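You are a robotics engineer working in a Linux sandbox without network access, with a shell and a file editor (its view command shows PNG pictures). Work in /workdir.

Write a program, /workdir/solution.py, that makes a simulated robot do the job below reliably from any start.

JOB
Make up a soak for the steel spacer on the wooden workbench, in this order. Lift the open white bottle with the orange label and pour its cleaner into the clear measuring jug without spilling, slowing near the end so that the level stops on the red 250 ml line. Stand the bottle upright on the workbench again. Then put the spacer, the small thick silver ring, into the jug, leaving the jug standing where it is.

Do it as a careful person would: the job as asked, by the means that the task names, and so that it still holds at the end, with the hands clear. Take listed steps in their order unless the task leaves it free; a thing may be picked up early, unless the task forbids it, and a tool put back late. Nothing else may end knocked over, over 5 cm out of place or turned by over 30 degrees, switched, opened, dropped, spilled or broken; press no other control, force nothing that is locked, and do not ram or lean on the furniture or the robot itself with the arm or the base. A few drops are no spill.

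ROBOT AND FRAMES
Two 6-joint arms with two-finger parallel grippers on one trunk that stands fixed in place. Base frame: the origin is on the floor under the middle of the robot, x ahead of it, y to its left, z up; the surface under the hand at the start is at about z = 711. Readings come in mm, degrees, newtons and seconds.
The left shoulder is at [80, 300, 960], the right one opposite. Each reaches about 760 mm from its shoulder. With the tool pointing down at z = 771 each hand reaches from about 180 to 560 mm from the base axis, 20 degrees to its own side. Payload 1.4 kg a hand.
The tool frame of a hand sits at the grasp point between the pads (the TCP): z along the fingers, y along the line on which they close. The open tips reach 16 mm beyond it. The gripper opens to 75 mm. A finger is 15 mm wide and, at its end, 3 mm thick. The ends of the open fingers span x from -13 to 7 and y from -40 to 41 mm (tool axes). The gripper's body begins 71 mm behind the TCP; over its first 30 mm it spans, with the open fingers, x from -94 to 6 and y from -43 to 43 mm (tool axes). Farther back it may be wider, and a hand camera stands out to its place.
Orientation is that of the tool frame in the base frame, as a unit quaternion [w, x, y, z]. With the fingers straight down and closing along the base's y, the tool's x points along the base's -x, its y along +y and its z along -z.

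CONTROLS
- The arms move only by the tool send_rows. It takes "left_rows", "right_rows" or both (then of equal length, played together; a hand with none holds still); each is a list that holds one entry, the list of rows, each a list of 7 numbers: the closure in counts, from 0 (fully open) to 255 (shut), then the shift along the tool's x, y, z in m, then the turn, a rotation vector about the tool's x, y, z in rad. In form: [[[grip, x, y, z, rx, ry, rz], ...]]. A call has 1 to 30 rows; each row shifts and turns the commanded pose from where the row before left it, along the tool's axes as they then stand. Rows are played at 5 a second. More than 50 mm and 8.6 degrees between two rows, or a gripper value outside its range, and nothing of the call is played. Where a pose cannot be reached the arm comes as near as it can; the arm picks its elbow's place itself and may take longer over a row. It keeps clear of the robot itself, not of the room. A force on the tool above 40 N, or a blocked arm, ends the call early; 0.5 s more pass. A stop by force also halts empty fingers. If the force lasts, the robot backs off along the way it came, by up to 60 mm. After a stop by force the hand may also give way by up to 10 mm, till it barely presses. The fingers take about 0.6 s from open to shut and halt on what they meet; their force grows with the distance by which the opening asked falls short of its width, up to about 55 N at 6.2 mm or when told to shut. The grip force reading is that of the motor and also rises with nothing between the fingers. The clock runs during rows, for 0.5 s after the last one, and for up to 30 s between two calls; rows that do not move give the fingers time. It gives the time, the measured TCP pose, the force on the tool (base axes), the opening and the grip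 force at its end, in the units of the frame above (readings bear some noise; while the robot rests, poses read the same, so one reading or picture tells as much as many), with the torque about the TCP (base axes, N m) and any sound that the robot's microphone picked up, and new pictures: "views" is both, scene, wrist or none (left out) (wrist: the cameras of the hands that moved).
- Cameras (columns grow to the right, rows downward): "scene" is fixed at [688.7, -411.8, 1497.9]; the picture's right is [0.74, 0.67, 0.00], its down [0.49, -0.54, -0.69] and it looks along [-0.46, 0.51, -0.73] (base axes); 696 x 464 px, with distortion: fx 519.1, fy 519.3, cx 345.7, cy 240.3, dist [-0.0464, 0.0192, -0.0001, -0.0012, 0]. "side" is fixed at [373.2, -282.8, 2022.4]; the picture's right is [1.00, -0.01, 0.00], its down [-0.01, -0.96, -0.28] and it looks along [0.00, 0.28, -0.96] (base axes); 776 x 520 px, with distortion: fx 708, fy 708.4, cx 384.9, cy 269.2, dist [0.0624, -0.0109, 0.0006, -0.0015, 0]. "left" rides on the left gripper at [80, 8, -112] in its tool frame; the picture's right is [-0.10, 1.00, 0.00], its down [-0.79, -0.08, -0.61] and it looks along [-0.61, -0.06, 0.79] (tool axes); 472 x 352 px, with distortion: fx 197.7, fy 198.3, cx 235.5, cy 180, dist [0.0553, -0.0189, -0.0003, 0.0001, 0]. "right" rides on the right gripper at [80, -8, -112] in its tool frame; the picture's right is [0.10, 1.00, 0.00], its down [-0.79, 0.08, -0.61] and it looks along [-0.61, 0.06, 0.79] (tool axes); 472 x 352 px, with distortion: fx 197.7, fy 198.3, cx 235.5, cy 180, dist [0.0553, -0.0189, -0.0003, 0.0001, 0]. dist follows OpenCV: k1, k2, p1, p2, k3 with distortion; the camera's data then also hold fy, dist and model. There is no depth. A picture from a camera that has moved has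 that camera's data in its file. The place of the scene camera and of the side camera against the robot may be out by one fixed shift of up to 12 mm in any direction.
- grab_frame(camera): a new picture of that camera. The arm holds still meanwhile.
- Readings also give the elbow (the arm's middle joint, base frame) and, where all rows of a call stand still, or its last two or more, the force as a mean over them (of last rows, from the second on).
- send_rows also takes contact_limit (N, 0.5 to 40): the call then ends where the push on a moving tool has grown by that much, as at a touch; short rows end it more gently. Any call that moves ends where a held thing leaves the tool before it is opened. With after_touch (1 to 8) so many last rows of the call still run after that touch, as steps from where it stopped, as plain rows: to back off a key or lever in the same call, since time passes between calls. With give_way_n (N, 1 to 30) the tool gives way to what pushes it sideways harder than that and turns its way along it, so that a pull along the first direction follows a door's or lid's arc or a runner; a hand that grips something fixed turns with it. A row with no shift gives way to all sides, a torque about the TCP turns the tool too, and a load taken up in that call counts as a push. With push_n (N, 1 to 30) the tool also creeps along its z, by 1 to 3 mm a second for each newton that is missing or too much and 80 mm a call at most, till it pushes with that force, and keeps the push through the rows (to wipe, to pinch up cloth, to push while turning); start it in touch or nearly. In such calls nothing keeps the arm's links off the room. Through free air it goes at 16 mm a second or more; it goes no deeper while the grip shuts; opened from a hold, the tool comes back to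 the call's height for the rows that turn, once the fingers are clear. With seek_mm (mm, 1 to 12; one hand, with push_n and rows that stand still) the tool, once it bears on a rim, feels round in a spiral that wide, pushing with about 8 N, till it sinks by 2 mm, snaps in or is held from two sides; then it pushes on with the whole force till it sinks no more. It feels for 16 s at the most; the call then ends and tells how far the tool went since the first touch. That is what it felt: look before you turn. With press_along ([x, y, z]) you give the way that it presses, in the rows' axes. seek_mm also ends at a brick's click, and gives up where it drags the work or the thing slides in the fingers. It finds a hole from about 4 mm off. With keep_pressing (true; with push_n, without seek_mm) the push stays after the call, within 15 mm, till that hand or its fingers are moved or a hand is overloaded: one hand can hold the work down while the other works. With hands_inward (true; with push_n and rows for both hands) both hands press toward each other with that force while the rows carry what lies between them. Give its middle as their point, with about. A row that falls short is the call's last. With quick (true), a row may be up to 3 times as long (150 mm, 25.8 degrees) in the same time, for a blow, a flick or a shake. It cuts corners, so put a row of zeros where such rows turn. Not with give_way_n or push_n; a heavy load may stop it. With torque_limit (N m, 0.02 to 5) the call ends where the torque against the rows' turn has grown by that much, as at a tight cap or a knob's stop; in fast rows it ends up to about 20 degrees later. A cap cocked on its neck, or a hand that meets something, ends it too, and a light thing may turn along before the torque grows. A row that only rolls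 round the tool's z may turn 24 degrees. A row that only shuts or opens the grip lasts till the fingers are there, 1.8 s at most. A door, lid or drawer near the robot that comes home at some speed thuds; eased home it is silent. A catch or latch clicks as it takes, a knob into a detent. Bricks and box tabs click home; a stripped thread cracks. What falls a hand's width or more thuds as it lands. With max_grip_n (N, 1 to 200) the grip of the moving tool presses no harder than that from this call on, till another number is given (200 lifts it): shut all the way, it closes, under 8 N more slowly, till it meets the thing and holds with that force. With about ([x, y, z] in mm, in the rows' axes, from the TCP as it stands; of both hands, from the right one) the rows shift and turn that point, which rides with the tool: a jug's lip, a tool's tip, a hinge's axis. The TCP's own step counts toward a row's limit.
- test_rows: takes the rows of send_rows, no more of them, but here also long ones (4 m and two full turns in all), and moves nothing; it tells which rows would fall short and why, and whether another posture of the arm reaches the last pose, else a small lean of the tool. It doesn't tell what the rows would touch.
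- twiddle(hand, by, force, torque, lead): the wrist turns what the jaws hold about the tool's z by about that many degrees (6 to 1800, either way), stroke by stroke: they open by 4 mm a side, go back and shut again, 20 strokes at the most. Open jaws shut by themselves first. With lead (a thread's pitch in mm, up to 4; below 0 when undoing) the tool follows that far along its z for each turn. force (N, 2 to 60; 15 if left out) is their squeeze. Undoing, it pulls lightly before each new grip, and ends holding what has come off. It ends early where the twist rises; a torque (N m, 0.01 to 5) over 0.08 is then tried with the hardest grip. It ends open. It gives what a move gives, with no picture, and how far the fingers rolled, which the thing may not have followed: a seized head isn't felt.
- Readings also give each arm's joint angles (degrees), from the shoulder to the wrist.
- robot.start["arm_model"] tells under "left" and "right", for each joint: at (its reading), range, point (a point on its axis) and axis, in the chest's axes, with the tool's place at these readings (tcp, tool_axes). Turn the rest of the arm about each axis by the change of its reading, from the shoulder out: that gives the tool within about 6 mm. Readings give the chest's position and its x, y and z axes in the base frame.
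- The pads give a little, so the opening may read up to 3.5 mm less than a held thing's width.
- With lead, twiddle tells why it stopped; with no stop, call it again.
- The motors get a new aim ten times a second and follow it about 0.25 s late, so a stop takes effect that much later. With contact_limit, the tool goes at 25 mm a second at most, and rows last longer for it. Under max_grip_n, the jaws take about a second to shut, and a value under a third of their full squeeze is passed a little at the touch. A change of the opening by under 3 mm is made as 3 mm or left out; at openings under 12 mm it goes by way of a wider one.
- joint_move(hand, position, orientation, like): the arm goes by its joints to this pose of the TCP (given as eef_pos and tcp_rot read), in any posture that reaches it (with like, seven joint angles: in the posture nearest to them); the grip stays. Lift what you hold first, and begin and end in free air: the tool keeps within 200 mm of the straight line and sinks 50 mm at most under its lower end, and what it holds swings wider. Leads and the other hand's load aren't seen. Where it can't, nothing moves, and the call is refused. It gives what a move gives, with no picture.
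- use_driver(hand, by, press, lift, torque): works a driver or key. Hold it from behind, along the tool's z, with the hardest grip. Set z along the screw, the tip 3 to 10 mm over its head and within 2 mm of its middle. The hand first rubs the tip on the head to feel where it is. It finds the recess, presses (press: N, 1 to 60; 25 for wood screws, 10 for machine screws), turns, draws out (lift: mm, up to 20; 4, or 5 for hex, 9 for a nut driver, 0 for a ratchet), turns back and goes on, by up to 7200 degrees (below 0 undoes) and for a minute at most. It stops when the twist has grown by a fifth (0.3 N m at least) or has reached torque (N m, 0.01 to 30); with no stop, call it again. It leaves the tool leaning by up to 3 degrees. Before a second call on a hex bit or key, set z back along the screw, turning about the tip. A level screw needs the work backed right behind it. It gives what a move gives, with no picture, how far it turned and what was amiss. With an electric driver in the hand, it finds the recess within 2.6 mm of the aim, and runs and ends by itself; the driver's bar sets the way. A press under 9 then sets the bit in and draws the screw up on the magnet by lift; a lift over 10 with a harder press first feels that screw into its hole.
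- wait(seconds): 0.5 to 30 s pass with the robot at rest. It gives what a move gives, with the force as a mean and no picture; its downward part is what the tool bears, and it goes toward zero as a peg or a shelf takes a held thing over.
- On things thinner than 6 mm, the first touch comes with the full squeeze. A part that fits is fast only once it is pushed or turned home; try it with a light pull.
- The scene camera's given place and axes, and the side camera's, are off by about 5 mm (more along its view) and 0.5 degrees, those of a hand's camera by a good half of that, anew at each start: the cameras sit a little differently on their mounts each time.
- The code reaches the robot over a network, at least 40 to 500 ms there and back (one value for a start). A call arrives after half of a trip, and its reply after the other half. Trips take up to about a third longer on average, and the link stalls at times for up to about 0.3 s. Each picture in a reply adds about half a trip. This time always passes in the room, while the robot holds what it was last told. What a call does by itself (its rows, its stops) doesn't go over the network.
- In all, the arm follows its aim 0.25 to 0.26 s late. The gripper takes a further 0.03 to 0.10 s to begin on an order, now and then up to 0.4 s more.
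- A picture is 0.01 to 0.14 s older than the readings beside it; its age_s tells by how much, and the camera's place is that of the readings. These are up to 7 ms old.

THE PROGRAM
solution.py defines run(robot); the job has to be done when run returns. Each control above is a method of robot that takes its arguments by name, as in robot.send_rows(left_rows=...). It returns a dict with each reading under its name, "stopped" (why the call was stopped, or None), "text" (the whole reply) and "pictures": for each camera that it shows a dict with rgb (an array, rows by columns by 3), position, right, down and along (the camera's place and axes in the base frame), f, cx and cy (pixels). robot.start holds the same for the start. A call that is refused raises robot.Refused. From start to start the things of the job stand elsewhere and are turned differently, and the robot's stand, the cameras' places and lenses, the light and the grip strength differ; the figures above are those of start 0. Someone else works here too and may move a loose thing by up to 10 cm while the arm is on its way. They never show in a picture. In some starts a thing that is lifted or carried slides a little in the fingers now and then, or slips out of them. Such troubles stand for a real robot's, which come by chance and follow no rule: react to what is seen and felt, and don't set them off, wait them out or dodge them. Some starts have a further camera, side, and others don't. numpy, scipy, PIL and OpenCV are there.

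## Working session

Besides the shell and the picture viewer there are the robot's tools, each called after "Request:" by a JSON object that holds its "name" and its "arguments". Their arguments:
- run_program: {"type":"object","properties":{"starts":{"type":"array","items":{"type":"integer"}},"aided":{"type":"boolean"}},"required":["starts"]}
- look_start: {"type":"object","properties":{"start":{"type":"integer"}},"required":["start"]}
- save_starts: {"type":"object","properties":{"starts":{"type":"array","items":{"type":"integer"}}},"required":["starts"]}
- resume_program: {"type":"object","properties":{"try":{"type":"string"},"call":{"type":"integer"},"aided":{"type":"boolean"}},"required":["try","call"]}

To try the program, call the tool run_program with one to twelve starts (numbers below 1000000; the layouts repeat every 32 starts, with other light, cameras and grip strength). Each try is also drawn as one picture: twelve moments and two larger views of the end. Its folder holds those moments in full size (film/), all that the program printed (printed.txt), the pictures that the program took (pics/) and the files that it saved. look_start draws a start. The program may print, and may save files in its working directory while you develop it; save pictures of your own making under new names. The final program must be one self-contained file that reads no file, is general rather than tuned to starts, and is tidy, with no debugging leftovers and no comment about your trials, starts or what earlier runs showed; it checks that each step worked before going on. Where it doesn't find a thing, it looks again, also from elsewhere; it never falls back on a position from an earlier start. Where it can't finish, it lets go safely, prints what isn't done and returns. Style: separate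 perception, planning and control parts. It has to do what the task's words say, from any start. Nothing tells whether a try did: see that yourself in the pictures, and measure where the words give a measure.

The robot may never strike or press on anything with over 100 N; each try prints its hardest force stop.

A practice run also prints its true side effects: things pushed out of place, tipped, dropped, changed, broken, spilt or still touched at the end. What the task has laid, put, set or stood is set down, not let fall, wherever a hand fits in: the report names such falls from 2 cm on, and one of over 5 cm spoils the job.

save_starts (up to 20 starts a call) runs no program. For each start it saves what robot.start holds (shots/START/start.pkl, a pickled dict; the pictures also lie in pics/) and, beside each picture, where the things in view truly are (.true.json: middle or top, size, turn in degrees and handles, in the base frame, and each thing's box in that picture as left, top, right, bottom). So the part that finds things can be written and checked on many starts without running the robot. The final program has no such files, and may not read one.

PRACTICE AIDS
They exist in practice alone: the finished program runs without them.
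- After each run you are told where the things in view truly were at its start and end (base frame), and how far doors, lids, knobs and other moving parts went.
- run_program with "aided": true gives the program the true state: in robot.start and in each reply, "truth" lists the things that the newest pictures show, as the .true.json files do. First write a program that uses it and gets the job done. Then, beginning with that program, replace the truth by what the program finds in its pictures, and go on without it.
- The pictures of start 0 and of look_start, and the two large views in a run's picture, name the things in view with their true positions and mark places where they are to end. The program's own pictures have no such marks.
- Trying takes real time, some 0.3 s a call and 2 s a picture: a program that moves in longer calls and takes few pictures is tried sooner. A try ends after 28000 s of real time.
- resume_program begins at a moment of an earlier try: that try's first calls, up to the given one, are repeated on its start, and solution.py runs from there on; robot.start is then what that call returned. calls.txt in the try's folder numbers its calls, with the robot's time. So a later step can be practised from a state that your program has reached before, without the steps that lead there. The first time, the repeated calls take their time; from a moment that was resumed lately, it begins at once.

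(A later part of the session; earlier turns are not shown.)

```bash
cd /workdir; sed -n 296,322p dev/src/b_see.py; cat dev/src/c_plan.py dev/src/d_arm.py
```

```text
        foot = self.pool.outline(eye, detail / 2) if self.pool else [self.ring(eye, 1, "glass", int(60 * detail), "glass")]
        return Edges(self.flanks(eye, "glass", 5 / detail), self.ring(eye, self.TOP, "glass", int(60 * detail)), *foot)

    def patches(self, eye):
        def bare_floor(c):
            return np.maximum(ramp(abs(c[..., WARM] - 0.33), 0.2, 0.1) * ramp(c[..., GREEN], 0.3, 0.45),
                              0.7 * ramp(c[..., BLUE], 0.85, 1.0))

        angle = np.arange(0, 360, 30)
        middle = self.surface(self.pool.level / 2 if self.pool else 3, angle) * [0.6, 0.6, 1]
        return [(middle, lambda c: (coolness(c) if self.pool else bare_floor(c)).mean(1)),
                (self.surface(0, angle) * 1.3, lambda c: ramp(c[..., WARM], 0.15, 0.3).mean(1))]


class Spacer(Loft):
    NAME, TOP, LEAST_MATCH = "spacer", 18.0, 0.25
    BORE = Loft([0, TOP], [6.5, 6.5])

    def __init__(self):
        super().__init__([0, self.TOP], [17, 17])

    def edges(self, eye, detail=1.0):
        parts = [self.ring(eye, self.TOP, "face", int(40 * detail), "face"),
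                 self.BORE.ring(eye, self.TOP, "hole", int(20 * detail), "hole")]
        if norm(eye[:2]) > 0.35 * eye[2]:
            parts += [self.flanks(eye, "shade", 5 / detail), self.ring(eye, 0, "shade", int(24 * detail))]
        return Edges(*parts)

# ======================================================================================
# Planning
# ======================================================================================

OPEN = 75.0
SAFE_HEIGHT = BENCH + 300
BODY_GRIP = tool_pose([-4, 0, 128], 0, 28)
NECK_HEIGHT = 226.0
SPACER_OPENING = 62.0


def hand_points(opening):
    """Points all over the hand, in the tool frame."""
    return np.concatenate([np.linspace(block[:, None], block[None], 5).reshape(-1, 3)
                           for block in Chain.hand_blocks(opening)])


def clearance(points, thing, radius, height):
    """How far points stay from an upright cylinder round a thing."""
    out = norm(points[:, :2] - thing[:2, 3], axis=1) - radius
    up = points[:, 2] - BENCH - height
    return float(np.where((out > 0) & (up > 0), np.hypot(out, up), np.maximum(out, up)).min())


def jug_clearance(points, jug):
    """The clearance from the jug, where its handle counts for less since it is on one side only."""
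    return min(clearance(points, jug, 62, JUG.TOP), 20 + 0.5 * clearance(points, jug, JUG.HANDLE_REACH, 135))


def reachable(chain, pose, leeway):
    """The tool pose, with its pitch changed within the leeway by as little as the joints ask."""
    changes = sorted(np.arange(-2 * int(leeway / 4), leeway / 8, 2.0), key=abs)
    poses = [pose @ turn(y=change) for change in changes]
    return next((pose for pose in poses if chain.margin(pose) >= 0), max(poses, key=chain.margin))


def look_pose(chain, index=0):
    """Poses high over the bench: the first is out of the fixed cameras' way, the others give new views."""
    x, y, azimuth = ((310, 420, 25), (340, 190, 45), (430, 330, 55), (330, 300, -10))[index]
    side = np.sign(chain.base[1])
    return reachable(chain, tool_pose([x, side * y, SAFE_HEIGHT + 10], -side * azimuth, 62), 100)


def body_approach():
    """The tool poses on the way to the bottle's flat sides, in the bottle's frame."""
    return [shift(-back, 0, up) @ BODY_GRIP for back, up in ((85, 140), (85, 35), (65, 10), (40, 0), (0, 0))]


def plan_bottle_grip(chain, bottle, jug):
    """The bottle's pose with x heading away from the hand, and by how much it first has to be turned."""
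    def facing(azimuth):
        return shift(*bottle[:3, 3]) @ turn(z=azimuth)

    def room(azimuth):
        poses = [facing(azimuth) @ pose for pose in body_approach()[1:] + [shift(z=70) @ BODY_GRIP]]
        gap = min(jug_clearance(apply(pose, hand_points(OPEN)), jug) for pose in poses[::2])
        return min(min(chain.margin(pose) for pose in poses), gap - 25, 25)

    azimuths = chain.radial(bottle[:3, 3]) + np.arange(15, 70, 4)
    rooms = [room(azimuth) for azimuth in azimuths]
    best = azimuths[np.argmax(np.convolve(rooms, [1, 2, 1], "same"))]
    as_it_stands = best + wrap(heading(bottle[:, 0]) - best, 180)
    will_do = as_it_stands > 5 and room(as_it_stands) >= min(4, max(rooms) - 7)
    return facing(as_it_stands), 0.0 if will_do else best - as_it_stands


def plan_neck_approach(chain, bottle, angle):
    """The tool poses on the way to a grip by which the bottle can be turned by this angle, in its frame."""
    neck = bottle[:3, 3] + [0, 0, NECK_HEIGHT]

    def room(azimuth, pitch):
        return min(chain.margin(tool_pose(neck + [0, 0, up], azimuth + a, pitch)) for a in (0, angle) for up in (0, 60))

    options = [(chain.radial(neck) - angle / 2 + off, pitch) for pitch in (55, 48, 40) for off in (0, -10, 10)]
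    grip = inv(bottle) @ tool_pose(neck, *max(options, key=lambda option: min(room(*option), 8)))
    return [shift(z=up) @ grip @ shift(z=-back) for back, up in ((70, 25), (35, 0), (0, 0))]


def plan_watch(chain, jug):
    """The tool poses on the way to where a hand camera sees the jug's side, in the jug's frame."""
    def poses(azimuth):
        return [turn(z=azimuth) @ tool_pose([-145, 0, up], 0, 28) for up in (225, 100)]

    def value(azimuth):
        return min(*(chain.margin(jug @ pose) for pose in poses(azimuth)), 8) - 0.1 * abs(azimuth + 75)

    return poses(max(range(-110, 11, 5), key=value))


def plan_stand(stand, jug):
    """Where to put the bottle down: where it stood, unless the jug has come too near."""
    away = (stand - jug)[:3, 3]
    return shift(*max(135 - norm(away), 0) * unit(away)) @ stand


class PourPath:
    """The bottle's poses from over its stand to over the jug, and as it tips there."""
    SKEW, AIM_TILT, MOST_TILT = 50.0, 42.0, 112.0
    LIP = shift(16.5 * np.cos(np.radians(SKEW)), 16.5 * np.sin(np.radians(SKEW)), BOTTLE.TOP)
    GAP, OVER_CLUTTER, OVER_JUG = 24.0, BENCH + 76, BENCH + JUG.TOP + 20

    def __init__(self, chain, stand, jug):
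        self.stand, self.jug = stand, jug
        body = BOTTLE.surface(np.linspace(0, BOTTLE.TOP, 30)[:, None], np.arange(0, 360, 15)).reshape(-1, 3)
        self.points = np.r_[body, apply(BODY_GRIP, hand_points(60))]

        def value(direction):
            self.direction = direction
            room = min(chain.margin(self.at(tilt) @ BODY_GRIP) for tilt in (10, 25, 42, 60, 80, 100, 112))
            return min(room, 20) - 0.1 * abs(direction - 105)

        self.direction = max(range(60, 151, 10), key=value)

    def at(self, tilt, lowest=OVER_CLUTTER):
        """The bottle's pose at a tilt: as low as its clearance from the jug and the things on the bench allows."""
        share = min(tilt / self.AIM_TILT, 1.0)
        first = self.jug[:3, 3] - (self.stand @ self.LIP)[:3, 3]
        bearing = self.direction + (1 - share) * wrap(heading(first) - self.direction)
        back = (1 - share) * norm(first[:2]) + share * np.interp(tilt, [self.AIM_TILT, 65], [22, 10])
        skew = share * self.SKEW + (1 - share) * wrap(self.direction - heading(self.stand[:, 0]))
        pose = (shift(*self.jug[:2, 3]) @ turn(z=bearing) @ shift(-back) @ turn(z=self.direction - bearing)
                @ turn(y=tilt) @ turn(z=-skew) @ inv(self.LIP))
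        points = apply(pose, self.points)
        out = norm(points[:, :2] - self.jug[:2, 3], axis=1)
        floor = BENCH + self.GAP + np.maximum(JUG.TOP - 3 * np.maximum(out - 80, 0), 133 - 3 * np.maximum(out - 110, 0))
        return shift(z=(np.maximum(floor, lowest) - points[:, 2]).max()) @ pose

    def between(self, start, end, lowest=OVER_CLUTTER):
        return [self.at(tilt, lowest) for tilt in np.linspace(start, end, 2 + int(abs(end - start) / 6))[1:]]


class Dosing:
    """Chooses tilt steps from the readings of the volume, so that the flow slows as the level nears the line."""
    TARGET, SLACK = 250.0, 7.0
    FASTEST, SLOWEST, STOP_DELAY = 13.0, 2.2, 0.7
    TILTS = [45, 60, 70, 78, 85, 92, 100, 110]
    YIELDS = [3, 6, 11, 20, 30, 28, 18, 8]
    HEADS = [0.3, 0.5, 0.7, 0.9, 1.0, 1.0, 0.8, 0.6]

    def __init__(self):
        self.times, self.volumes = [], []

    def record(self, time, volume):
        self.times, self.volumes = self.times[-2:] + [time], self.volumes[-2:] + [volume]

    @property
    def flow(self):
        return max(np.polyfit(self.times, self.volumes, 1)[0], 0.0) if len(self.times) > 1 else None

    def enough(self, period):
        return self.volumes[-1] + (self.flow or 0) * (self.STOP_DELAY + period / 2) >= self.TARGET

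    def blind_step(self, tilt, period, running):
        """The step before the pool covers the jug's floor."""
        if running:
            return 8 * period / np.interp(tilt, self.TILTS, self.YIELDS)
        return 1.2 / np.interp(tilt + 5, self.TILTS, self.HEADS)

    def step(self, tilt, period):
        """Make up for what runs out, and bring the flow to what suits the rest; its root grows with the tilt."""
        if self.flow is None:
            return 0.0
        rest = self.TARGET - self.volumes[-1] - 1.5 * period * self.flow
        wanted = np.clip(self.SLOWEST + rest / 7, self.SLOWEST, self.FASTEST)
        upkeep = min(wanted, self.flow) * period / np.interp(tilt, self.TILTS, self.YIELDS)
        change = 0.4 * (np.sqrt(wanted) - np.sqrt(self.flow)) / np.interp(tilt, self.TILTS, self.HEADS)
        return float(np.clip(upkeep + change, -1.0 if self.flow > wanted + 4 else 0.0, 2.0))


def plan_spacer_approach(chain, spacer, jug, bottle):
    """The tool poses on the way to a grip on the spacer that keeps the hand and the joints clear, in its frame."""
    points = hand_points(SPACER_OPENING)

    def pose(option):
        return tool_pose(spacer[:3, 3] + [0, 0, 21], chain.radial(spacer[:3, 3]) + option[0], option[1])

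    def value(option):
        joints = min(chain.margin(shift(z=up) @ pose(option)) for up in (0, 110))
        room = min(jug_clearance(apply(pose(option), points), jug), clearance(apply(pose(option), points), bottle, 50, 250))
        return min(room, 40) + 3 * min(joints, 3) - 0.05 * abs(option[0]) - 0.2 * abs(option[1] - 70)

    grip = pose(max(((azimuth, pitch) for azimuth in range(-80, 81, 10) for pitch in (70, 62, 54, 46)), key=value))
    return [inv(spacer) @ shift(z=up) @ grip for up in (110, 55, 22, 0)]


def plan_release(chain, jug):
    """The tool poses on the way into the jug, as deep as the hand stays off the rim, in the jug's frame."""
    def poses(pitch):
        return [tool_pose(jug[:3, 3] + [0, 0, 94 + up], chain.radial(jug[:3, 3]), pitch) for up in (120, 85, 0)]

    pitch = max((64, 60, 56, 52, 48), key=lambda pitch: min(*map(chain.margin, poses(pitch)), 5))
    return [inv(jug) @ pose for pose in poses(pitch)]

# ======================================================================================
# Control
# ======================================================================================

class Link:
    """The robot's controls, with the newest readings."""

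    def __init__(self, robot):
        self.robot = robot
        self.readings = robot.start
        self.fixed_cameras = [name for name in ("side", "scene") if name in robot.start["pictures"]]

    def play(self, side, rows, **options):
        try:
            self.readings = self.robot.send_rows(**{side + "_rows": [rows]}, **options)
        except self.robot.Refused as refusal:
            raise Trouble(f"a move was refused ({refusal})")
        return self.readings["stopped"]

    def wait(self, seconds):
        self.readings = self.robot.wait(seconds=seconds)

    def frame(self, camera):
        return self.robot.grab_frame(camera=camera)["pictures"][camera]


class Arm:
    """One arm. Its joints are springs with friction, so the command has to lead the wanted pose."""
    STIFFNESS = np.radians([80, 80, 80, 10, 10, 10])
    FRICTION = np.array([0.15, 0.5, 0.45, 0.3, 0.45, 0.4])
    TOLERANCE = np.array([0.1, 0.15, 0.15, 0.3, 0.3, 0.4])
    MOST_LEAD = np.array([1.5, 2.5, 2.5, 4.0, 4.0, 4.0])
    SHUT = 255

    def __init__(self, link, side):
        self.link, self.side, self.chain = link, side, Chain(side)
        self.goal = self.command = self.pose
        self.lead = np.zeros(6)
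        self.weight, self.weight_at = 0.0, np.zeros(3)
        self.closure, self.way_out = 0, None

    @property
    def pose(self):
        w, x, y, z = self.link.readings[self.side + "_tcp_rot"]
        pose = shift(*self.link.readings[self.side + "_eef_pos"])
        pose[:3, :3] = Rotation.from_quat([x, y, z, w]).as_matrix()
        return pose

    @property
    def opening(self):
        return self.link.readings[self.side + "_grip_width"]

    def sag(self, q):
        """Joint deflections under one newton of load."""
        point = apply(self.chain.frames(q)[-1], self.weight_at)
        return self.chain.weight_torques(q, point) / self.STIFFNESS

    def _command_for(self, goal, weight, lead):
        q = self.chain.joints(goal)
        if np.isnan(q[0]):
            raise Trouble("a pose is out of reach")
        return self.chain.frames(q + lead - weight * self.sag(q))[-1]

    def _play(self, commands, **options):
        for first in range(0, len(commands), 30):
            rows = []
            for command in commands[first:first + 30]:
                step = untwist(inv(self.command) @ command)
                rows.append([self.closure, *map(float, np.r_[step[:3] / 1000, np.radians(step[3:])])])
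                self.command = command
            stopped = self.link.play(self.side, rows, **options)
            if stopped:
                self.goal = self.command = self.pose
                self.lead = np.zeros(6)
                raise Trouble(f"a move ended early ({stopped})")

    def move(self, *goals, speed=150.0, spin=30.0, weight=None, lead=None, **options):
        """Go straight through the goals; the borne weight and the lead change on the way."""
        path, change = [], 0 if weight is None else abs(weight - self.weight)
        for goal in goals:
            start = path[-1] if path else self.goal
            mm, degrees = distance(start, goal)
            count = int(np.ceil(5 * max(mm / speed, degrees / spin, 1e-3 + 0.25 * change)))
            path += [blend(start, goal, (i + 1) / count) for i in range(count)]
        weights = np.linspace(self.weight, self.weight if weight is None else weight, len(path) + 1)[1:]
        leads = np.linspace(self.lead, np.zeros(6) if lead is None else lead, len(path) + 1)[1:]
        commands = [self._command_for(*step) for step in zip(path, weights, leads)]
        self.goal, self.weight, self.lead = path[-1], weights[-1], leads[-1]
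        self._play(commands, **options)

    def _lead_toward(self, goal):
        """The lead that takes each joint from where it rests to the goal."""
        now = self.chain.joints(self.pose)
        way = self.chain.joints(goal) - now
        held = self.chain.joints(self.goal) + self.lead - now
        sign = np.sign(way)
        pulling = sign * np.maximum(sign * held, self.FRICTION)
        return np.nan_to_num(np.clip(np.where(abs(way) > self.TOLERANCE, pulling, held), -self.MOST_LEAD, self.MOST_LEAD))

    def place(self, goal, speed=60.0, spin=15.0, rounds=3, within=1.5):
        """Go to a pose and work off what friction leaves of the way."""
        for _ in range(rounds):
            self.move(goal, speed=speed, spin=spin, lead=self._lead_toward(goal))
            mm, degrees = distance(self.pose, goal)
            if mm < within and degrees < 0.6 * within:
                break

    def travel(self, goal, height=SAFE_HEIGHT):
        """Go up, across at a safe height and down to the goal."""
        def over(pose):
            return [reachable(self.chain, shift(z=up) @ pose, up) for up in np.arange(height - pose[2, 3], 10, -45.0)[::-1]]

        if max(distance(self.goal, goal)) > 1:
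            self.move(*over(self.goal), *over(goal)[::-1], goal)

    def weigh(self):
        """Take the borne weight from how far the joints sag."""
        q = self.chain.joints(self.goal)
        sag = self.sag(q) / self.FRICTION
        left = np.nan_to_num(self.chain.joints(self.pose) - q - self.lead) / self.FRICTION
        self.move(self.goal, weight=float(np.clip(self.weight + sag @ left / (sag @ sag), 0, 12)))

    def touch_down(self, most):
        """Sink in small steps until the bench bears what the hand holds."""
        for _ in range(int(most / 6)):
            height = self.pose[2, 3]
            self.move(shift(z=-6) @ self.goal, speed=20, lead=self.lead)
            note("down", height, self.pose[2, 3])
            if height - self.pose[2, 3] < 2.5:
                return
        raise Trouble("the bench was not met")

    def relax(self):
        """Take the strain out of the joints, so that nothing springs when the fingers open."""
        self.move(self.pose, weight=0.0, speed=30, spin=10)

    def grip(self, closure, force=200):
        self.closure = closure
        self._play([self.command] * 4, max_grip_n=force)

    def holds(self, width):
        return self.closure == self.SHUT and abs(self.opening - width) < 4.5

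    def withdraw(self):
        """Let go, leave by the way that the hand came and go up to the look pose."""
        if self.closure == self.SHUT:
            self.relax()
            self.grip(self.closure_for(self.opening + 16))
        if self.way_out is not None:
            way_out, self.way_out = self.way_out, None
            self.place(self.goal @ way_out, speed=80, rounds=1)
        self.closure = 0
        self.travel(look_pose(self.chain))

    def closure_for(self, opening):
        return int(self.SHUT * max(1 - opening / OPEN, 0))
```

```bash
cd /workdir; cat dev/src/e_job.py dev/shim.py; cat dev/tl.py dev/pl.py dev/common.py
```

```text
class Eyes:
    """Takes pictures with the robot's own parts masked, and finds things in them."""

    def __init__(self, link, arms):
        self.link, self.arms = link, arms
        self.first = {arm.side: (link.readings["pictures"][arm.side], arm.pose) for arm in arms}
        self.mounts = {camera: np.eye(4) for camera in ["left", "right"] + link.fixed_cameras}

    def calibrate_hands(self):
        for arm in self.arms:
            frames, tools = zip(self.first[arm.side], (self.link.frame(arm.side), arm.pose))
            self.mounts[arm.side] = calibrate_mount([Picture(frame, False) for frame in frames], tools, arm.opening)

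    def align_fixed(self, pictures, things):
        """Shift the fixed cameras so that they agree on where these things stand."""
        for camera, picture in zip(self.link.fixed_cameras, pictures):
            fits = [refine_on_bench(picture, shape, pose) for shape, pose in things]
            weights = np.array([quality for _, quality in fits]) ** 2
            offset = weights @ [(pose - seen)[:3, 3] for (_, pose), (seen, _) in zip(things, fits)] / (weights.sum() + 0.02)
            self.mounts[camera] = self.mounts[camera] @ shift(*offset @ picture.pose[:3, :3])

    def picture(self, camera):
        picture = Picture(self.link.frame(camera), camera in self.link.fixed_cameras)
        picture.pose = picture.pose @ self.mounts[camera]
        for arm in self.arms:
            own = [apply(arm.pose, block) for block in Fingers(arm.opening).blocks()]
            for block in own if arm.side == camera else arm.chain.blocks(arm.pose, arm.opening):
                picture.hide(block)
        return picture

    def overview(self):
        return [self.picture(camera) for camera in self.link.fixed_cameras]

    def find(self, shape, pictures, free_arms):
        """A thing's pose on the bench; where it does not stand out, the free hands look too, from pose to pose."""
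        pictures, maps = list(pictures), []
        for index in range(5):
            maps += [BenchSearch.scores(picture, shape) for picture in pictures[len(maps):]]
            pose, sure = BenchSearch.best(pictures, shape, maps)
            if sure or index == 4:
                break
            for arm in free_arms:
                arm.travel(look_pose(arm.chain, index))
                pictures.append(self.picture(arm.side))
                arm.travel(look_pose(arm.chain))
        note("find", shape.NAME, pose, sure, index)
        if pose is None:
            raise Trouble(f"the {shape.NAME} is nowhere to be seen")
        return pose

    def close_look(self, arm, shape, guess, mm=4, degrees=1.5):
        """A thing's pose as the arm's readings place it."""
        picture = self.picture(arm.side)
        pose, quality = locate(picture, shape, guess, mm, degrees)
        note("look", shape.NAME, picture.pose, pose, quality, guess, getattr(shape, "pool", None) and shape.pool.level)
        if quality < shape.LEAST_MATCH or tilt_of(pose) > 11:
            raise Trouble(f"the {shape.NAME} is not where it was")
        return pose


class HeldBottle:
    """The bottle in a hand, steered by its pose as the fixed cameras see it."""
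    GRIP_WIDTH = 59.5

    def __init__(self, arm, eyes, stand, as_read):
        self.arm, self.eyes, self.stand = arm, eyes, stand
        self.in_hand = inv(arm.pose) @ as_read
        self.misreading = as_read @ inv(stand)
        self.path, self.tilt = None, 0.0
        arm.weight_at = apply(self.in_hand, np.array([0, 0, 75.0]))

    @property
    def pose(self):
        return inv(self.misreading) @ self.arm.pose @ self.in_hand

    def tool_for(self, pose):
        return self.misreading @ pose @ inv(self.in_hand)

    def move(self, *poses, **options):
        self.arm.move(*map(self.tool_for, poses), **options)

    def observe(self):
        pictures = self.eyes.overview()
        pose, quality = locate_held(pictures, self.pose)
        note("held", pose, quality, self.pose, [p.pose for p in pictures])
        if quality > 0.25:
            self.misreading = self.arm.pose @ self.in_hand @ inv(pose)

    def bring_to(self, goal):
        """Go to a pose and see that the bottle is truly there."""
        for _ in range(3):
            self.observe()
            miss = norm((self.pose @ PourPath.LIP - goal @ PourPath.LIP)[:3, 3])
            self.arm.place(self.tool_for(goal), rounds=2, within=3)
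            if miss < 10:
                break

    def lift(self, path):
        if self.path is None:
            self.move(shift(z=12) @ self.stand, weight=6.0, speed=15)
        self.move(path.at(0), speed=60)
        self.path, self.stand = path, path.stand
        self.arm.weigh()

    def tip(self, tilt, lowest=PourPath.OVER_CLUTTER, **options):
        try:
            self.move(*self.path.between(self.tilt, tilt, lowest), **options)
            self.tilt = tilt
        except Trouble:
            self.tilt = tilt_of(self.pose)
            raise

    def right_itself(self, lowest):
        """Go back along the path until the bottle hangs upright over its stand."""
        if self.tilt > PourPath.AIM_TILT:
            self.tip(max(self.tilt - 14, PourPath.AIM_TILT), lowest, spin=25)
        self.tip(0.0, lowest, speed=70, spin=15)

    def put_down(self):
        if self.path:
            self.right_itself(PourPath.OVER_CLUTTER)
            self.arm.weigh()
            self.bring_to(shift(z=40) @ self.stand)
            self.move(shift(z=10) @ self.stand, speed=30)
            self.arm.touch_down(60)
        self.arm.withdraw()


class Job:
    """Does the next step that is due, and looks afresh whenever one goes wrong."""
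    PATIENCE = 8
    NECK_WIDTH, SPACER_WIDTH = 33.5, 33.0

    def __init__(self, robot):
        self.link = Link(robot)
        self.left, self.right = Arm(self.link, "left"), Arm(self.link, "right")
        self.eyes = Eyes(self.link, (self.left, self.right))
        self.jug_shape = JUG
        self.jug = self.bottle = self.held = self.spacer_rest = None
        self.due = ["pour the cleaner up to the 250 ml line", "stand the bottle on the bench", "put the spacer into the jug"]

    def run(self):
        steps, troubles = [self.get_ready, self.pour_cleaner, self.stand_bottle, self.add_spacer], 0
        while steps and troubles < self.PATIENCE:
            try:
                steps[0]()
                steps.pop(0)
            except Trouble as trouble:
                troubles += 1
                note("trouble", str(trouble))
                print(f"Starting the step again: {trouble}.")
        if steps:
            self.give_up()
            print("Not done: " + "; ".join(self.due[-len(steps):]) + ".")

    def give_up(self):
        for action in (self.put_bottle_down, self.put_spacer_back, self.clear_hands):
            try:
                action()
            except Trouble as trouble:
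                print(f"While letting go: {trouble}.")

    def clear_hands(self):
        """Take the hands that hold nothing out of the way; gives those."""
        if self.held and not self.right.holds(HeldBottle.GRIP_WIDTH):
            self.held = None
        busy = {self.right: self.held, self.left: self.left.holds(self.SPACER_WIDTH)}
        free = [arm for arm in busy if not busy[arm]]
        for arm in free:
            arm.withdraw()
        return free

    def approach(self, arm, shape, pose, way, height=SAFE_HEIGHT):
        """Take the hand along poses in a thing's frame, with a look before each move; gives the thing's pose."""
        arm.travel(reachable(arm.chain, pose @ way[0], 40), height)
        for index, target in enumerate(way[1:]):
            pose = self.eyes.close_look(arm, shape, pose, *((12, 3) if index == 0 else ()))
            arm.place(pose @ target)
            arm.way_out = inv(target) @ way[1] if index else None
        return pose

    def get_ready(self):
        self.clear_hands()
        self.eyes.calibrate_hands()

    # ---- the cleaner

    def take_bottle(self):
        for _ in range(3):
            free, pictures = self.clear_hands(), self.eyes.overview()
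            self.jug = self.eyes.find(self.jug_shape, pictures, free)
            self.bottle = self.eyes.find(BOTTLE, pictures, free)
            self.eyes.align_fixed(pictures, [(self.jug_shape, self.jug), (BOTTLE, self.bottle)])
            stand, angle = plan_bottle_grip(self.right.chain, self.bottle, self.jug)
            note("plan", heading(stand[:, 0]), angle)
            if not angle:
                return self.grip_bottle(stand)
            self.turn_bottle(stand, angle)
        raise Trouble("the bottle does not turn its flat sides to the fingers")

    def turn_bottle(self, stand, angle):
        """Turn the bottle on the bench by its neck, so that its flat sides suit the hand."""
        arm = self.right
        way = plan_neck_approach(arm.chain, stand, angle)
        bottle = self.approach(arm, BOTTLE, stand, way)
        arm.way_out = inv(way[-1]) @ way[0]
        arm.grip(arm.SHUT, force=25)
        note("neck", arm.opening)
        if not arm.holds(self.NECK_WIDTH):
            raise Trouble("the fingers missed the bottle's neck")
        arm.move(*[bottle @ turn(z=a) @ way[-1] for a in np.linspace(0, angle, 7)[1:]], spin=20)

    def grip_bottle(self, stand):
        arm = self.right
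        as_read = self.approach(arm, BOTTLE, stand, body_approach())
        arm.grip(arm.SHUT)
        note("body", arm.opening)
        if not arm.holds(HeldBottle.GRIP_WIDTH):
            raise Trouble("the fingers missed the bottle")
        self.held = HeldBottle(arm, self.eyes, stand, as_read)

    def pour_cleaner(self):
        if self.held and self.held.path and self.right.holds(HeldBottle.GRIP_WIDTH):
            self.held.right_itself(PourPath.OVER_JUG)
        self.clear_hands()
        if not self.held:
            self.take_bottle()
        held = self.held
        self.jug = self.eyes.find(self.jug_shape, self.eyes.overview(), [self.left])
        jug_as_read = self.approach(self.left, self.jug_shape, self.jug, plan_watch(self.left.chain, self.jug))
        jug_as_read = self.eyes.close_look(self.left, self.jug_shape, jug_as_read, 10, 2.5)
        path = PourPath(self.right.chain, plan_stand(held.stand, self.jug), self.jug)
        held.lift(path)
        note("weight", self.right.weight)
        held.tip(path.AIM_TILT, speed=70, spin=12)
        self.right.weigh()
        held.bring_to(path.at(path.AIM_TILT))
        gauge = Gauge(self.eyes.picture("left"), self.eyes.close_look(self.left, self.jug_shape, jug_as_read))
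        for _ in range(3):
            last_tilt = self.dose(gauge)
            volume = self.settled_volume(gauge)
            note("volume", volume)
            if volume > Dosing.TARGET - Dosing.SLACK:
                break
            held.tip(last_tilt - 2.5, spin=8)
        else:
            raise Trouble("the level stays under the line")
        print(f"The jug holds {volume:.0f} ml.")

    def dose(self, gauge):
        """Tip the bottle step by step until the jug is about to hold enough, then tip it back; gives the last tilt."""
        arm, held, dosing = self.right, self.held, Dosing()
        then, unread, aimed_at = self.link.readings["clock"], 0, held.tilt
        while held.tilt < PourPath.MOST_TILT:
            picture, now = self.eyes.picture("left"), self.link.readings["clock"]
            period, then = float(np.clip(now - then, 0.8, 2.5)), now
            if gauge.jug_gone(picture):
                raise Trouble("the jug was moved")
            wet = gauge.wet_share(picture)
            before = self.jug_shape.pool
            pool = gauge.read(picture) if before or wet > 0.7 else None
            unread = unread + 1 if pool is None and (before or wet > 0.95) else 0
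            if unread > 3:
                raise Trouble("the level cannot be read")
            note("pour", now, held.tilt, tilt_of(held.pose), wet, pool and pool.level, pool.volume if pool else 0, dosing.flow or 0)
            if pool:
                self.jug_shape = Jug(pool)
                dosing.record(now, pool.volume)
                if dosing.enough(period):
                    last_tilt = held.tilt
                    held.tip(last_tilt - 14, spin=25)
                    return last_tilt
                poured = pool.volume - (before.volume if before else 0)
                held.tip(held.tilt + dosing.step(held.tilt, period), spin=6, lead=arm.lead, weight=arm.weight - 0.0098 * poured)
            elif wet < 0.03 and not before and held.tilt > aimed_at + 18:
                aimed_at = held.tilt
                held.bring_to(held.path.at(held.tilt))
            else:
                held.tip(held.tilt + (0 if unread else dosing.blind_step(held.tilt, period, wet > 0.03)), spin=6, lead=arm.lead)
        raise Trouble("the bottle gives no more")

    def settled_volume(self, gauge):
        pools = []
        for _ in range(3):
            self.link.wait(0.7)
            pools.append(gauge.read(self.eyes.picture("left")))
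        if not any(pools):
            raise Trouble("the level cannot be read")
        self.jug_shape = Jug(Pool(np.median([pool.level for pool in pools if pool])))
        return self.jug_shape.pool.volume

    def put_bottle_down(self):
        if self.held and self.right.holds(HeldBottle.GRIP_WIDTH):
            self.held.put_down()
        self.held = None

    def stand_bottle(self):
        self.put_bottle_down()
        self.eyes.picture("left")
        free = self.clear_hands()
        self.bottle = self.eyes.find(BOTTLE, self.eyes.overview(), free)

    # ---- the spacer

    def take_spacer(self, pictures, free):
        arm = self.left
        spacer = self.eyes.find(SPACER, pictures, free)
        arm.closure = arm.closure_for(SPACER_OPENING)
        self.approach(arm, SPACER, spacer, plan_spacer_approach(arm.chain, spacer, self.jug, self.bottle))
        arm.grip(arm.SHUT)
        note("spacer", arm.opening)
        self.spacer_rest, arm.way_out = arm.goal, None
        arm.move(shift(z=50) @ arm.goal, speed=60)
        if not arm.holds(self.SPACER_WIDTH):
            raise Trouble("the fingers missed the spacer")

    def put_spacer_back(self):
        if self.left.holds(self.SPACER_WIDTH):
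            self.left.travel(shift(z=20) @ self.spacer_rest)
            self.left.touch_down(50)
            self.left.grip(0)

    def add_spacer(self):
        arm = self.left
        free = self.clear_hands()
        arm.travel(look_pose(arm.chain))
        pictures = self.eyes.overview()
        self.jug = self.eyes.find(self.jug_shape, pictures, free)
        if arm in free:
            self.take_spacer(pictures, free)
        self.approach(arm, self.jug_shape, self.jug, plan_release(arm.chain, self.jug), BENCH + 215)
        if not arm.holds(self.SPACER_WIDTH):
            raise Trouble("the spacer left the fingers")
        self.eyes.picture("left")
        arm.withdraw()
        dev_check(self)


def run(robot):
    Job(robot).run()

# ---- dev shim ----
import pickle, traceback, time
np.set_printoptions(precision=1,suppress=True,linewidth=200)
class Rec:
    def __init__(s,r): s.r=r;s.start=r.start;s.Refused=r.Refused;s.log=[('start',{},s.strip(r.start))];s.truth={}; s.upd(r.start)
    def upd(s,rep):
        for t in rep.get('truth') or []: s.truth[t['name']]=t
    def strip(s,rep): return {k:v for k,v in rep.items() if k not in('pictures','arm_model')}
    def __getattr__(s,n):
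        def f(**kw):
            rep=getattr(s.r,n)(**kw);s.log.append((n,kw,s.strip(rep)));s.upd(rep);return rep
        return f
REC=[None];NOTES=[]
def note(*a): NOTES.append((len(REC[0].log)-1,)+a)
_run=run
def run(robot):
    r=REC[0]=Rec(robot)
    try: _run(r)
    except Exception: traceback.print_exc()
    pickle.dump((r.log,NOTES),open('log.pkl','wb'))
def dev_check(job):
    if not DEV_CHECK: return
    arm=job.left;jug=job.eyes.find(job.jug_shape,job.eyes.overview(),[])
    j=job.approach(arm,job.jug_shape,jug,plan_watch(arm.chain,jug));p=job.eyes.picture('left')
    pool=Gauge(p,j).read(p);print('after',pool and round(pool.volume));arm.withdraw()
DEV_CHECK=True
from data import *;G=mod('a_geo','b_see','c_plan');globals().update(G)
skip=set((sys.argv[2] if len(sys.argv)>2 else 'pour,gauge').split(','))
for run in sys.argv[1].split(','):
    d,log,notes=runlog(run);print('==',run);last={};N={}
    for n in notes: N.setdefault(n[0],[]).append(n)
    for i,l in enumerate(log):
        o=[]
        for t in l[2].get('truth') or []:
            k={'bath cleaner bottle':'B','measuring jug':'J','thick steel spacer':'S'}.get(t['name'])
            if not k: continue
            v=np.array([*t['centre'],t.get('yaw',0),t.get('tilt',0)])
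            if k=='B' and v[2]>845: last[k]=v;continue
            if k not in last or abs(v-last[k]).max()>1.5: o.append(k+str(v.astype(int).tolist()).replace(' ',''));last[k]=v
        if l[2].get('stopped'): o.append('STOP '+l[2]['stopped'])
        for n in N.get(i,[]):
            if n[1] in skip: continue
            if n[1]=='look': o.append('%s q%.2f t%.0f %s'%(n[2][0],n[4+1],tilt_of(n[4]),str(n[4][:3,3].astype(int).tolist()).replace(' ','')))
            elif n[1]=='find': o.append('find %s %s %s%d'%(n[2],n[3] is not None and np.r_[n[3][:2,3],heading(n[3][:,0])].astype(int).tolist(),'' if n[4] else 'UNSURE ',n[5]))
            elif n[1]=='held':
                t=truth_at(log,i)['bath cleaner bottle'];m=apply(n[2],np.array([0,0,124.]))
                o.append('held q%.2f corr%s %.0f° err%s %.0f°'%(n[3],(m-apply(n[4],np.array([0,0,124.]))).astype(int).tolist(),distance(n[2],n[4])[1],(m-t['centre']).astype(int).tolist(),tilt_of(n[2])-t.get('tilt',0)) if 'truth' in log[0][2] else 'held q%.2f'%n[3])
            elif n[1]=='down': o.append('d%.1f'%(n[2]-n[3]))
            else: o.append(' '.join('%.1f'%x if isinstance(x,float) else str(x) for x in n[1:]))
        if o: print(i,' '.join(o),end=' | ')
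    print()
from data import *;G=mod('a_geo','b_see','c_plan');globals().update(G)
for run in sys.argv[1].split(','):
    d,log,notes=runlog(run);print('==',run);P=[n for n in notes if n[1]=='pour'];g={n[0]:n for n in notes if n[1]=='gauge'}
    k=[n[0] for n in P]
    for n in notes:
        if n[1]=='pour' and (n[5]>0.01 or n[6]): print('%.0f:%.1f/%.1f'%(n[2]%100,n[3],n[4]),'w%.2f'%n[5] if n[7]<60 else '','V%.0f'%n[7],'q%.2f'%g[n[0]][5] if n[0] in g and g[n[0]][5]<.45 else '',end='|')
        if n[1]=='gauge' and n[0] not in k: print('[%.0f]'%Pool(n[4]).volume,end='')
    print()
import pickle, json, glob, numpy as np, cv2
def load(s): return pickle.load(open(f'/workdir/shots/{s}/start.pkl','rb'))
def truth(s):
    T={}
    for f in sorted(glob.glob(f'/workdir/shots/{s}/pics/*.true.json')):
        for t in json.load(open(f))['things']:
            T.setdefault(t['name'],t)
    return T
def sheet(ims,cols,path,scale=1):
    h=max(i.shape[0] for i in ims); w=max(i.shape[1] for i in ims)
    rows=(len(ims)+cols-1)//cols
    S=np.zeros((rows*h,cols*w,3),np.uint8)
    for k,i in enumerate(ims):
        S[k//cols*h:k//cols*h+i.shape[0],k%cols*w:k%cols*w+i.shape[1]]=i
    if scale!=1: S=cv2.resize(S,None,fx=scale,fy=scale,interpolation=cv2.INTER_AREA if scale<1 else cv2.INTER_CUBIC)
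    cv2.imwrite(path,S[:,:,::-1])
def pics(run,cam):
    out=[]
    for f in sorted(glob.glob(f'/workdir/runs/{run}*/pics/*_{cam}.png')):
        d=json.load(open(f[:-4]+'.json')); d={k:(np.array(v) if isinstance(v,list) else v) for k,v in d.items()}
        d['rgb']=cv2.imread(f)[:,:,::-1].copy(); d['file']=f; d['n']=int(f.split('/')[-1].split('_')[0]); out.append(d)
    return out
def tag(im,t,s=0.6):
    im=np.ascontiguousarray(im).copy(); cv2.putText(im,str(t),(5,18),0,s,(255,255,0),2); return im
def runlog(run):
    d=glob.glob(f'/workdir/runs/{run}*')[0];log,notes=pickle.load(open(d+'/log.pkl','rb'));return d,log,notes
def getpic(d,n,cam):
    f=f'{d}/pics/{n:03d}_{cam}.png'
    j=f[:-4]+'.json'
    import os
    if not os.path.exists(j): j=f'{d}/pics/000_{cam}.json'
    p=json.load(open(j)); p={k:(np.array(v) if isinstance(v,list) else v) for k,v in p.items()}
    p['rgb']=cv2.imread(f)[:,:,::-1].copy();return p
def truth_at(log,n):
    T={}
    for l in log[:n+1]:
        for t in l[2].get('truth') or []: T[t['name']]=t
    return T
def reading_at(log,n):
    return [l[2] for l in log[:n+1] if 'left_eef_pos' in l[2]][-1]
def getpic(d,n,cam=None,log=None,_c={}):
    if d not in _c:
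        log=pickle.load(open(d+'/log.pkl','rb'))[0]
        fs=[f for f in sorted(glob.glob(d+'/pics/*.png'),key=lambda f:int(f.split('/')[-1].split('_')[0])) if not f.split('/')[-1].startswith('000')]
        _c[d]=dict(zip([i for i,l in enumerate(log) if l[0]=='grab_frame'],fs))
    f=_c[d][n] if n else f'{d}/pics/000_{cam}.png'
    p=json.load(open(f[:-4]+'.json')); p={k:(np.array(v) if isinstance(v,list) else v) for k,v in p.items()}
    p['rgb']=cv2.imread(f)[:,:,::-1].copy();p['cam']=f.split('_')[-1][:-4];return p
```

```bash
cd /workdir/dev; python pl.py 011_start0,011_start3,011_start10,011_start25 | cut -c1-1500; cat t18.py t14.py
```

```text
== 011_start0
18:83.9/83.6 w0.02 V0 |19:85.1/84.9 w0.26 V0 |20:85.4/85.5 w0.71 V0 q0.15|21:85.6/85.5 w1.01 V34 |22:85.6/85.5 w1.20 V39 |23:86.4/86.1 w1.28 V49 |24:87.0/86.8 w1.31 V59 |25:87.4/87.5  V68 |26:87.9/88.2  V88 |27:88.2/88.3  V112 |28:88.1/88.4  V124 |29:88.1/88.5  V134 |30:88.5/88.5  V147 |31:89.0/89.0  V157 |32:89.4/89.3  V166 |33:89.9/89.8  V179 |34:90.1/90.2  V189 |34:90.1/90.2  V203 |35:89.9/90.2  V211 |36:89.6/89.9  V220 |37:89.4/90.0  V226 |38:89.4/90.0  V233 |39:89.4/90.0  V238 |40:89.0/89.9  V240 |41:89.0/89.8  V246 |[241][243][243]49:86.5/86.5  V242 q0.44|50:86.5/86.5  V243 q0.43|51:86.9/86.5  V243 q0.44|52:87.3/87.4  V243 q0.44|52:88.1/88.4  V244 q0.43|53:88.5/88.8  V242 q0.43|54:89.2/89.3  V244 q0.43|55:89.8/89.6  V245 q0.44|56:90.0/89.8  V247 q0.44|57:90.1/90.3  V250 q0.42|[263][254][255][269]
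== 011_start3
22:87.5/88.4 w0.05 V0 |23:87.8/89.1 w0.26 V0 |24:88.0/89.1 w0.58 V0 |25:88.3/89.9 w0.76 V0 q0.41|26:88.5/89.9 w0.95 V38 |28:88.5/89.9 w1.09 V39 |29:89.6/90.9 w1.12 V48 |30:90.3/91.4  V61 |31:90.8/92.1  V78 |32:91.3/92.5  V100 |33:91.6/92.7  V114 |34:91.7/92.7  V119 |35:92.2/93.6  V129 |36:92.8/94.0  V142 |37:93.3/94.6  V155 |38:93.8/95.2  V175 |39:93.7/95.3  V186 |40:93.6/95.3  V199 |40:93.4/95.0  V208 |42:93.2/95.0  V214 |42:93.3/95.2  V222 |43:93.3/95.2  V228 |44:93.3/95.0  V234 |45:93.3/95.2  V237 |46:93.3/95.2  V241 |47:93.3/95.0  V245 |[249][239][240]55:90.8/90.7  V238 q0.41|56:90.8/90.7  V239 q0.41|57:91.3/91.1  V239 q0.41|58:91.8/91.6  V238 q0.42|59:92.6/92.8  V238 q0.41|60:93.4/93.3  V238 q0.41|61:94.3/94.1  V238 q0.40|62:95.0/95.3  V239 q0.42|63:95.6/96.0  V251 |[258][248][247][267]
== 011_start10
16:87.5/87.2 w0.10 V0 |17:87.8/87.3 w0.39 V0 |17:88.0/87.4 w0.55 V0 |18:88.2/87.7 w0.68 V0 |19:88.5/88.0 w0.80 V0 |20:88.7/88.1 w0.93 V34 |22:88.7/88.5 w0.99 V42 |23:89.5/89.2 w1.03 V49 |24:90.1/89.8  V62 |25:90.6/90.3  V78 |26:91.0/90.5  V95 |26:91.2/90.5  V108 |27:91.4/91.0  V120 |28:91.8/91.4  V125 |29:92.4/91.8  V139 |30:92.9/92.6  V157 |31:93.0/92.6  V167 |32:93.2/92.7  V181 |33:93.3/92.9  V192 |34:93.2/92.8  V203 |35:93.1/92.8  V211 |36:93.0/92.8  V217 |37:93.0/93.0  V221 |38:93.2/92.8  V227 |39:93.3/92.8  V230 |40:93.3/92.9  V234 |41:93.5/93.1  V239 |42:93.5/93.1  V241 |43:93.5/93.1  V246 |[247][238][238]50:91.0/91.0  V236 |51:91.0/91.0  V236 |52:91.6/91.6  V236 |53:92.4/92.1  V236 |54:93.2/93.1  V237 |55:93.8/93.9  V249 |[255][245][246][261]
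== 011_start25
87:87.5/87.6 w0.16 V0 |89:87.9/87.9 w0.55 V0 |90:88.3/88.3 w0.93 V0 q0.40|92:88.7/89.4 w1.11 V31 |94:88.7/89.6 w1.22 V53 |96:89.6/89.7  V65 |97:90.3/90.5  V78 |99:91.0/91.5  V102 |0:91.8/92.0  V123 |2:92.5/92.7  V144 |4:93.1/93.4  V167 |5:93.3/94.0  V189 |6:93.2/93.8  V208 |8:92.7/93.8  V220 |9:92.3/93.8  V231 |11:91.9/93.7  V241 |[237][236][236]21:89.4/88.9  V236 |23:89.4/88.9  V236 |24:90.1/89.8  V236 |26:91.0/90.6  V235 |27:91.8/91.4  V236 |29:92.6/92.5  V235 |30:93.5/93.5  V237 |32:94.1/94.0  V249 |[249][247][247][266]
from data import *;G=mod('a_geo','b_see','c_plan');globals().update(G)
for run in sys.argv[1].split(','):
    d,log,notes=runlog(run);g=[n for n in notes if n[1]=='gauge']
    for v in [n[0] for n in notes if n[1]=='volume']:
        i=[n[0] for n in g].index(v);n=g[i-3];p=Picture(getpic(d,n[0]),False);ga=Gauge(p,p.pose@n[2]);ga.place=n[3];ga.pool=Pool(n[4])
        print(run,'running %.0f'%ga.pool.volume,[round(ga.read_surface(Picture(getpic(d,m[0]),False)).volume) for m in g[i-3:i+1]])
    L=[n for n in notes if n[1]=='look' and n[2]=='jug'][1];p=Picture(getpic(d,L[0]),False);p.pose=L[3];ga=Gauge(p,L[4]);o=[]
    print(' floor warm',np.percentile(p.maps[...,WARM][ga.inner_floor],[10,50,90]).round(2).tolist(),'around',np.median(p.maps[...,WARM][ga.around_floor&~ga.floor]))
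    for n in [n for n in notes if n[1]=='pour' and n[7]<50][::3]:
        q=Picture(getpic(d,n[0]),False);o.append('%.2f/%.2f'%(ga.wet_share(q),np.mean((q.maps[...,WARM]-p.maps[...,WARM])[ga.inner_floor]>.1)))
    print(' ',*o)
from data import *;G=mod('a_geo','b_see','c_plan');globals().update(G);import time
from scipy.optimize import least_squares
ims=[]
for run in sys.argv[1].split(','):
    d,log,notes=runlog(run);seen=[n for n in notes if n[1]=='gauge'][0][2]
    P=[n for n in notes if n[1]=='pour'];p0=Picture(getpic(d,P[0][0]),False);g=Gauge(p0,p0.pose@seen);last=0;rise=0;F=[]
    for n in P:
        if n[5]==0: continue
        p=Picture(getpic(d,n[0]),False);a=g.wet_area(p)
        l=g.read(p,rise) if a>1300 else None
        if l:
            S=turn(*g.place[:3])@g.seen@shift(*g.place[3:6]);rise=l-last if last else 0;last=l
            if l>64: break
            if l>18:
                e=Pool(l).edges(inv(S)[:3,3]);F.append((n[0],p,l,e,p.find_edges(e,S,2),S))
    S0=F[len(F)//2][5]
    def res(x):
        S=S0@twist(np.r_[x[:5],0]);out=[]
        for (k,p,l,e,(f,nr,st,_),_),dl in zip(F,x[6:]):
            P_=e.points.copy();sh=(P_[:,2]-4)/(l-4);z=P_[:,2]+sh*dl
            P_[:,:2]*=((48+x[5]*(z-4))/norm(P_[:,:2],axis=1))[:,None];P_[:,2]=z
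            out.append(((p.project(apply(S,P_))-f)*nr).sum(1)*np.sqrt(st))
        return np.concatenate(out)
    r=least_squares(res,np.r_[np.zeros(5),0.07,np.zeros(len(F))],loss='cauchy',f_scale=0.4);x=r.x
    S=S0@twist(np.r_[x[:5],0]);e=inv(S)[:3,3];print(run,'flare %.3f'%x[5],'eye %.1f %.1f'%(norm(e[:2]),e[2]),'rms',np.median(abs(r.fun)).round(2))
    print([(f[0],round(f[2],1),round(dl,1)) for f,dl in zip(F,x[6:])])
    dry=np.mean([getpic(d,n[0])['rgb'].astype(np.float32) for n in P[:12]],0)
    for off in(0,2.5):
        z,a=np.meshgrid(np.arange(145,0,-.25),heading(e)+np.arange(-75,75,.3),indexing='ij')
        R=48+off+x[5]*(z-4);uv=p.project(apply(S,np.stack([R*np.cos(np.radians(a)),R*np.sin(np.radians(a)),z],-1))).astype(np.float32)
        U=cv2.remap(dry,uv,None,cv2.INTER_CUBIC);red=(U[...,0]-U[...,1])/(U[...,0]+U[...,1]+10)
        ridge=red-np.maximum(np.roll(red,9,0),np.roll(red,-9,0));col=cv2.blur(np.maximum(ridge,0)[100:].sum(0)[None],(25,1))[0].argmax()
        prof=ridge[:,max(col-12,0):col+12].mean(1);pk=[i for i in range(5,len(prof)-5) if prof[i]==prof[max(i-20,0):i+20].max() and prof[i]>0.015]
        zs=np.array([np.average(z[i-4:i+5,0],weights=np.maximum(prof[i-4:i+5],0)) for i in pk])[::-1]
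        rr=48+x[5]*(zs-4);print('off',off,zs,np.pi*(zs-4)*(48*48+48*rr+rr*rr)/3000)
    U=np.clip(U*1.5,0,255).astype(np.uint8);cv2.line(U,(col,0),(col,20),(0,255,0));ims.append(U)
sheet(ims,4,'/workdir/v/a.png')
```

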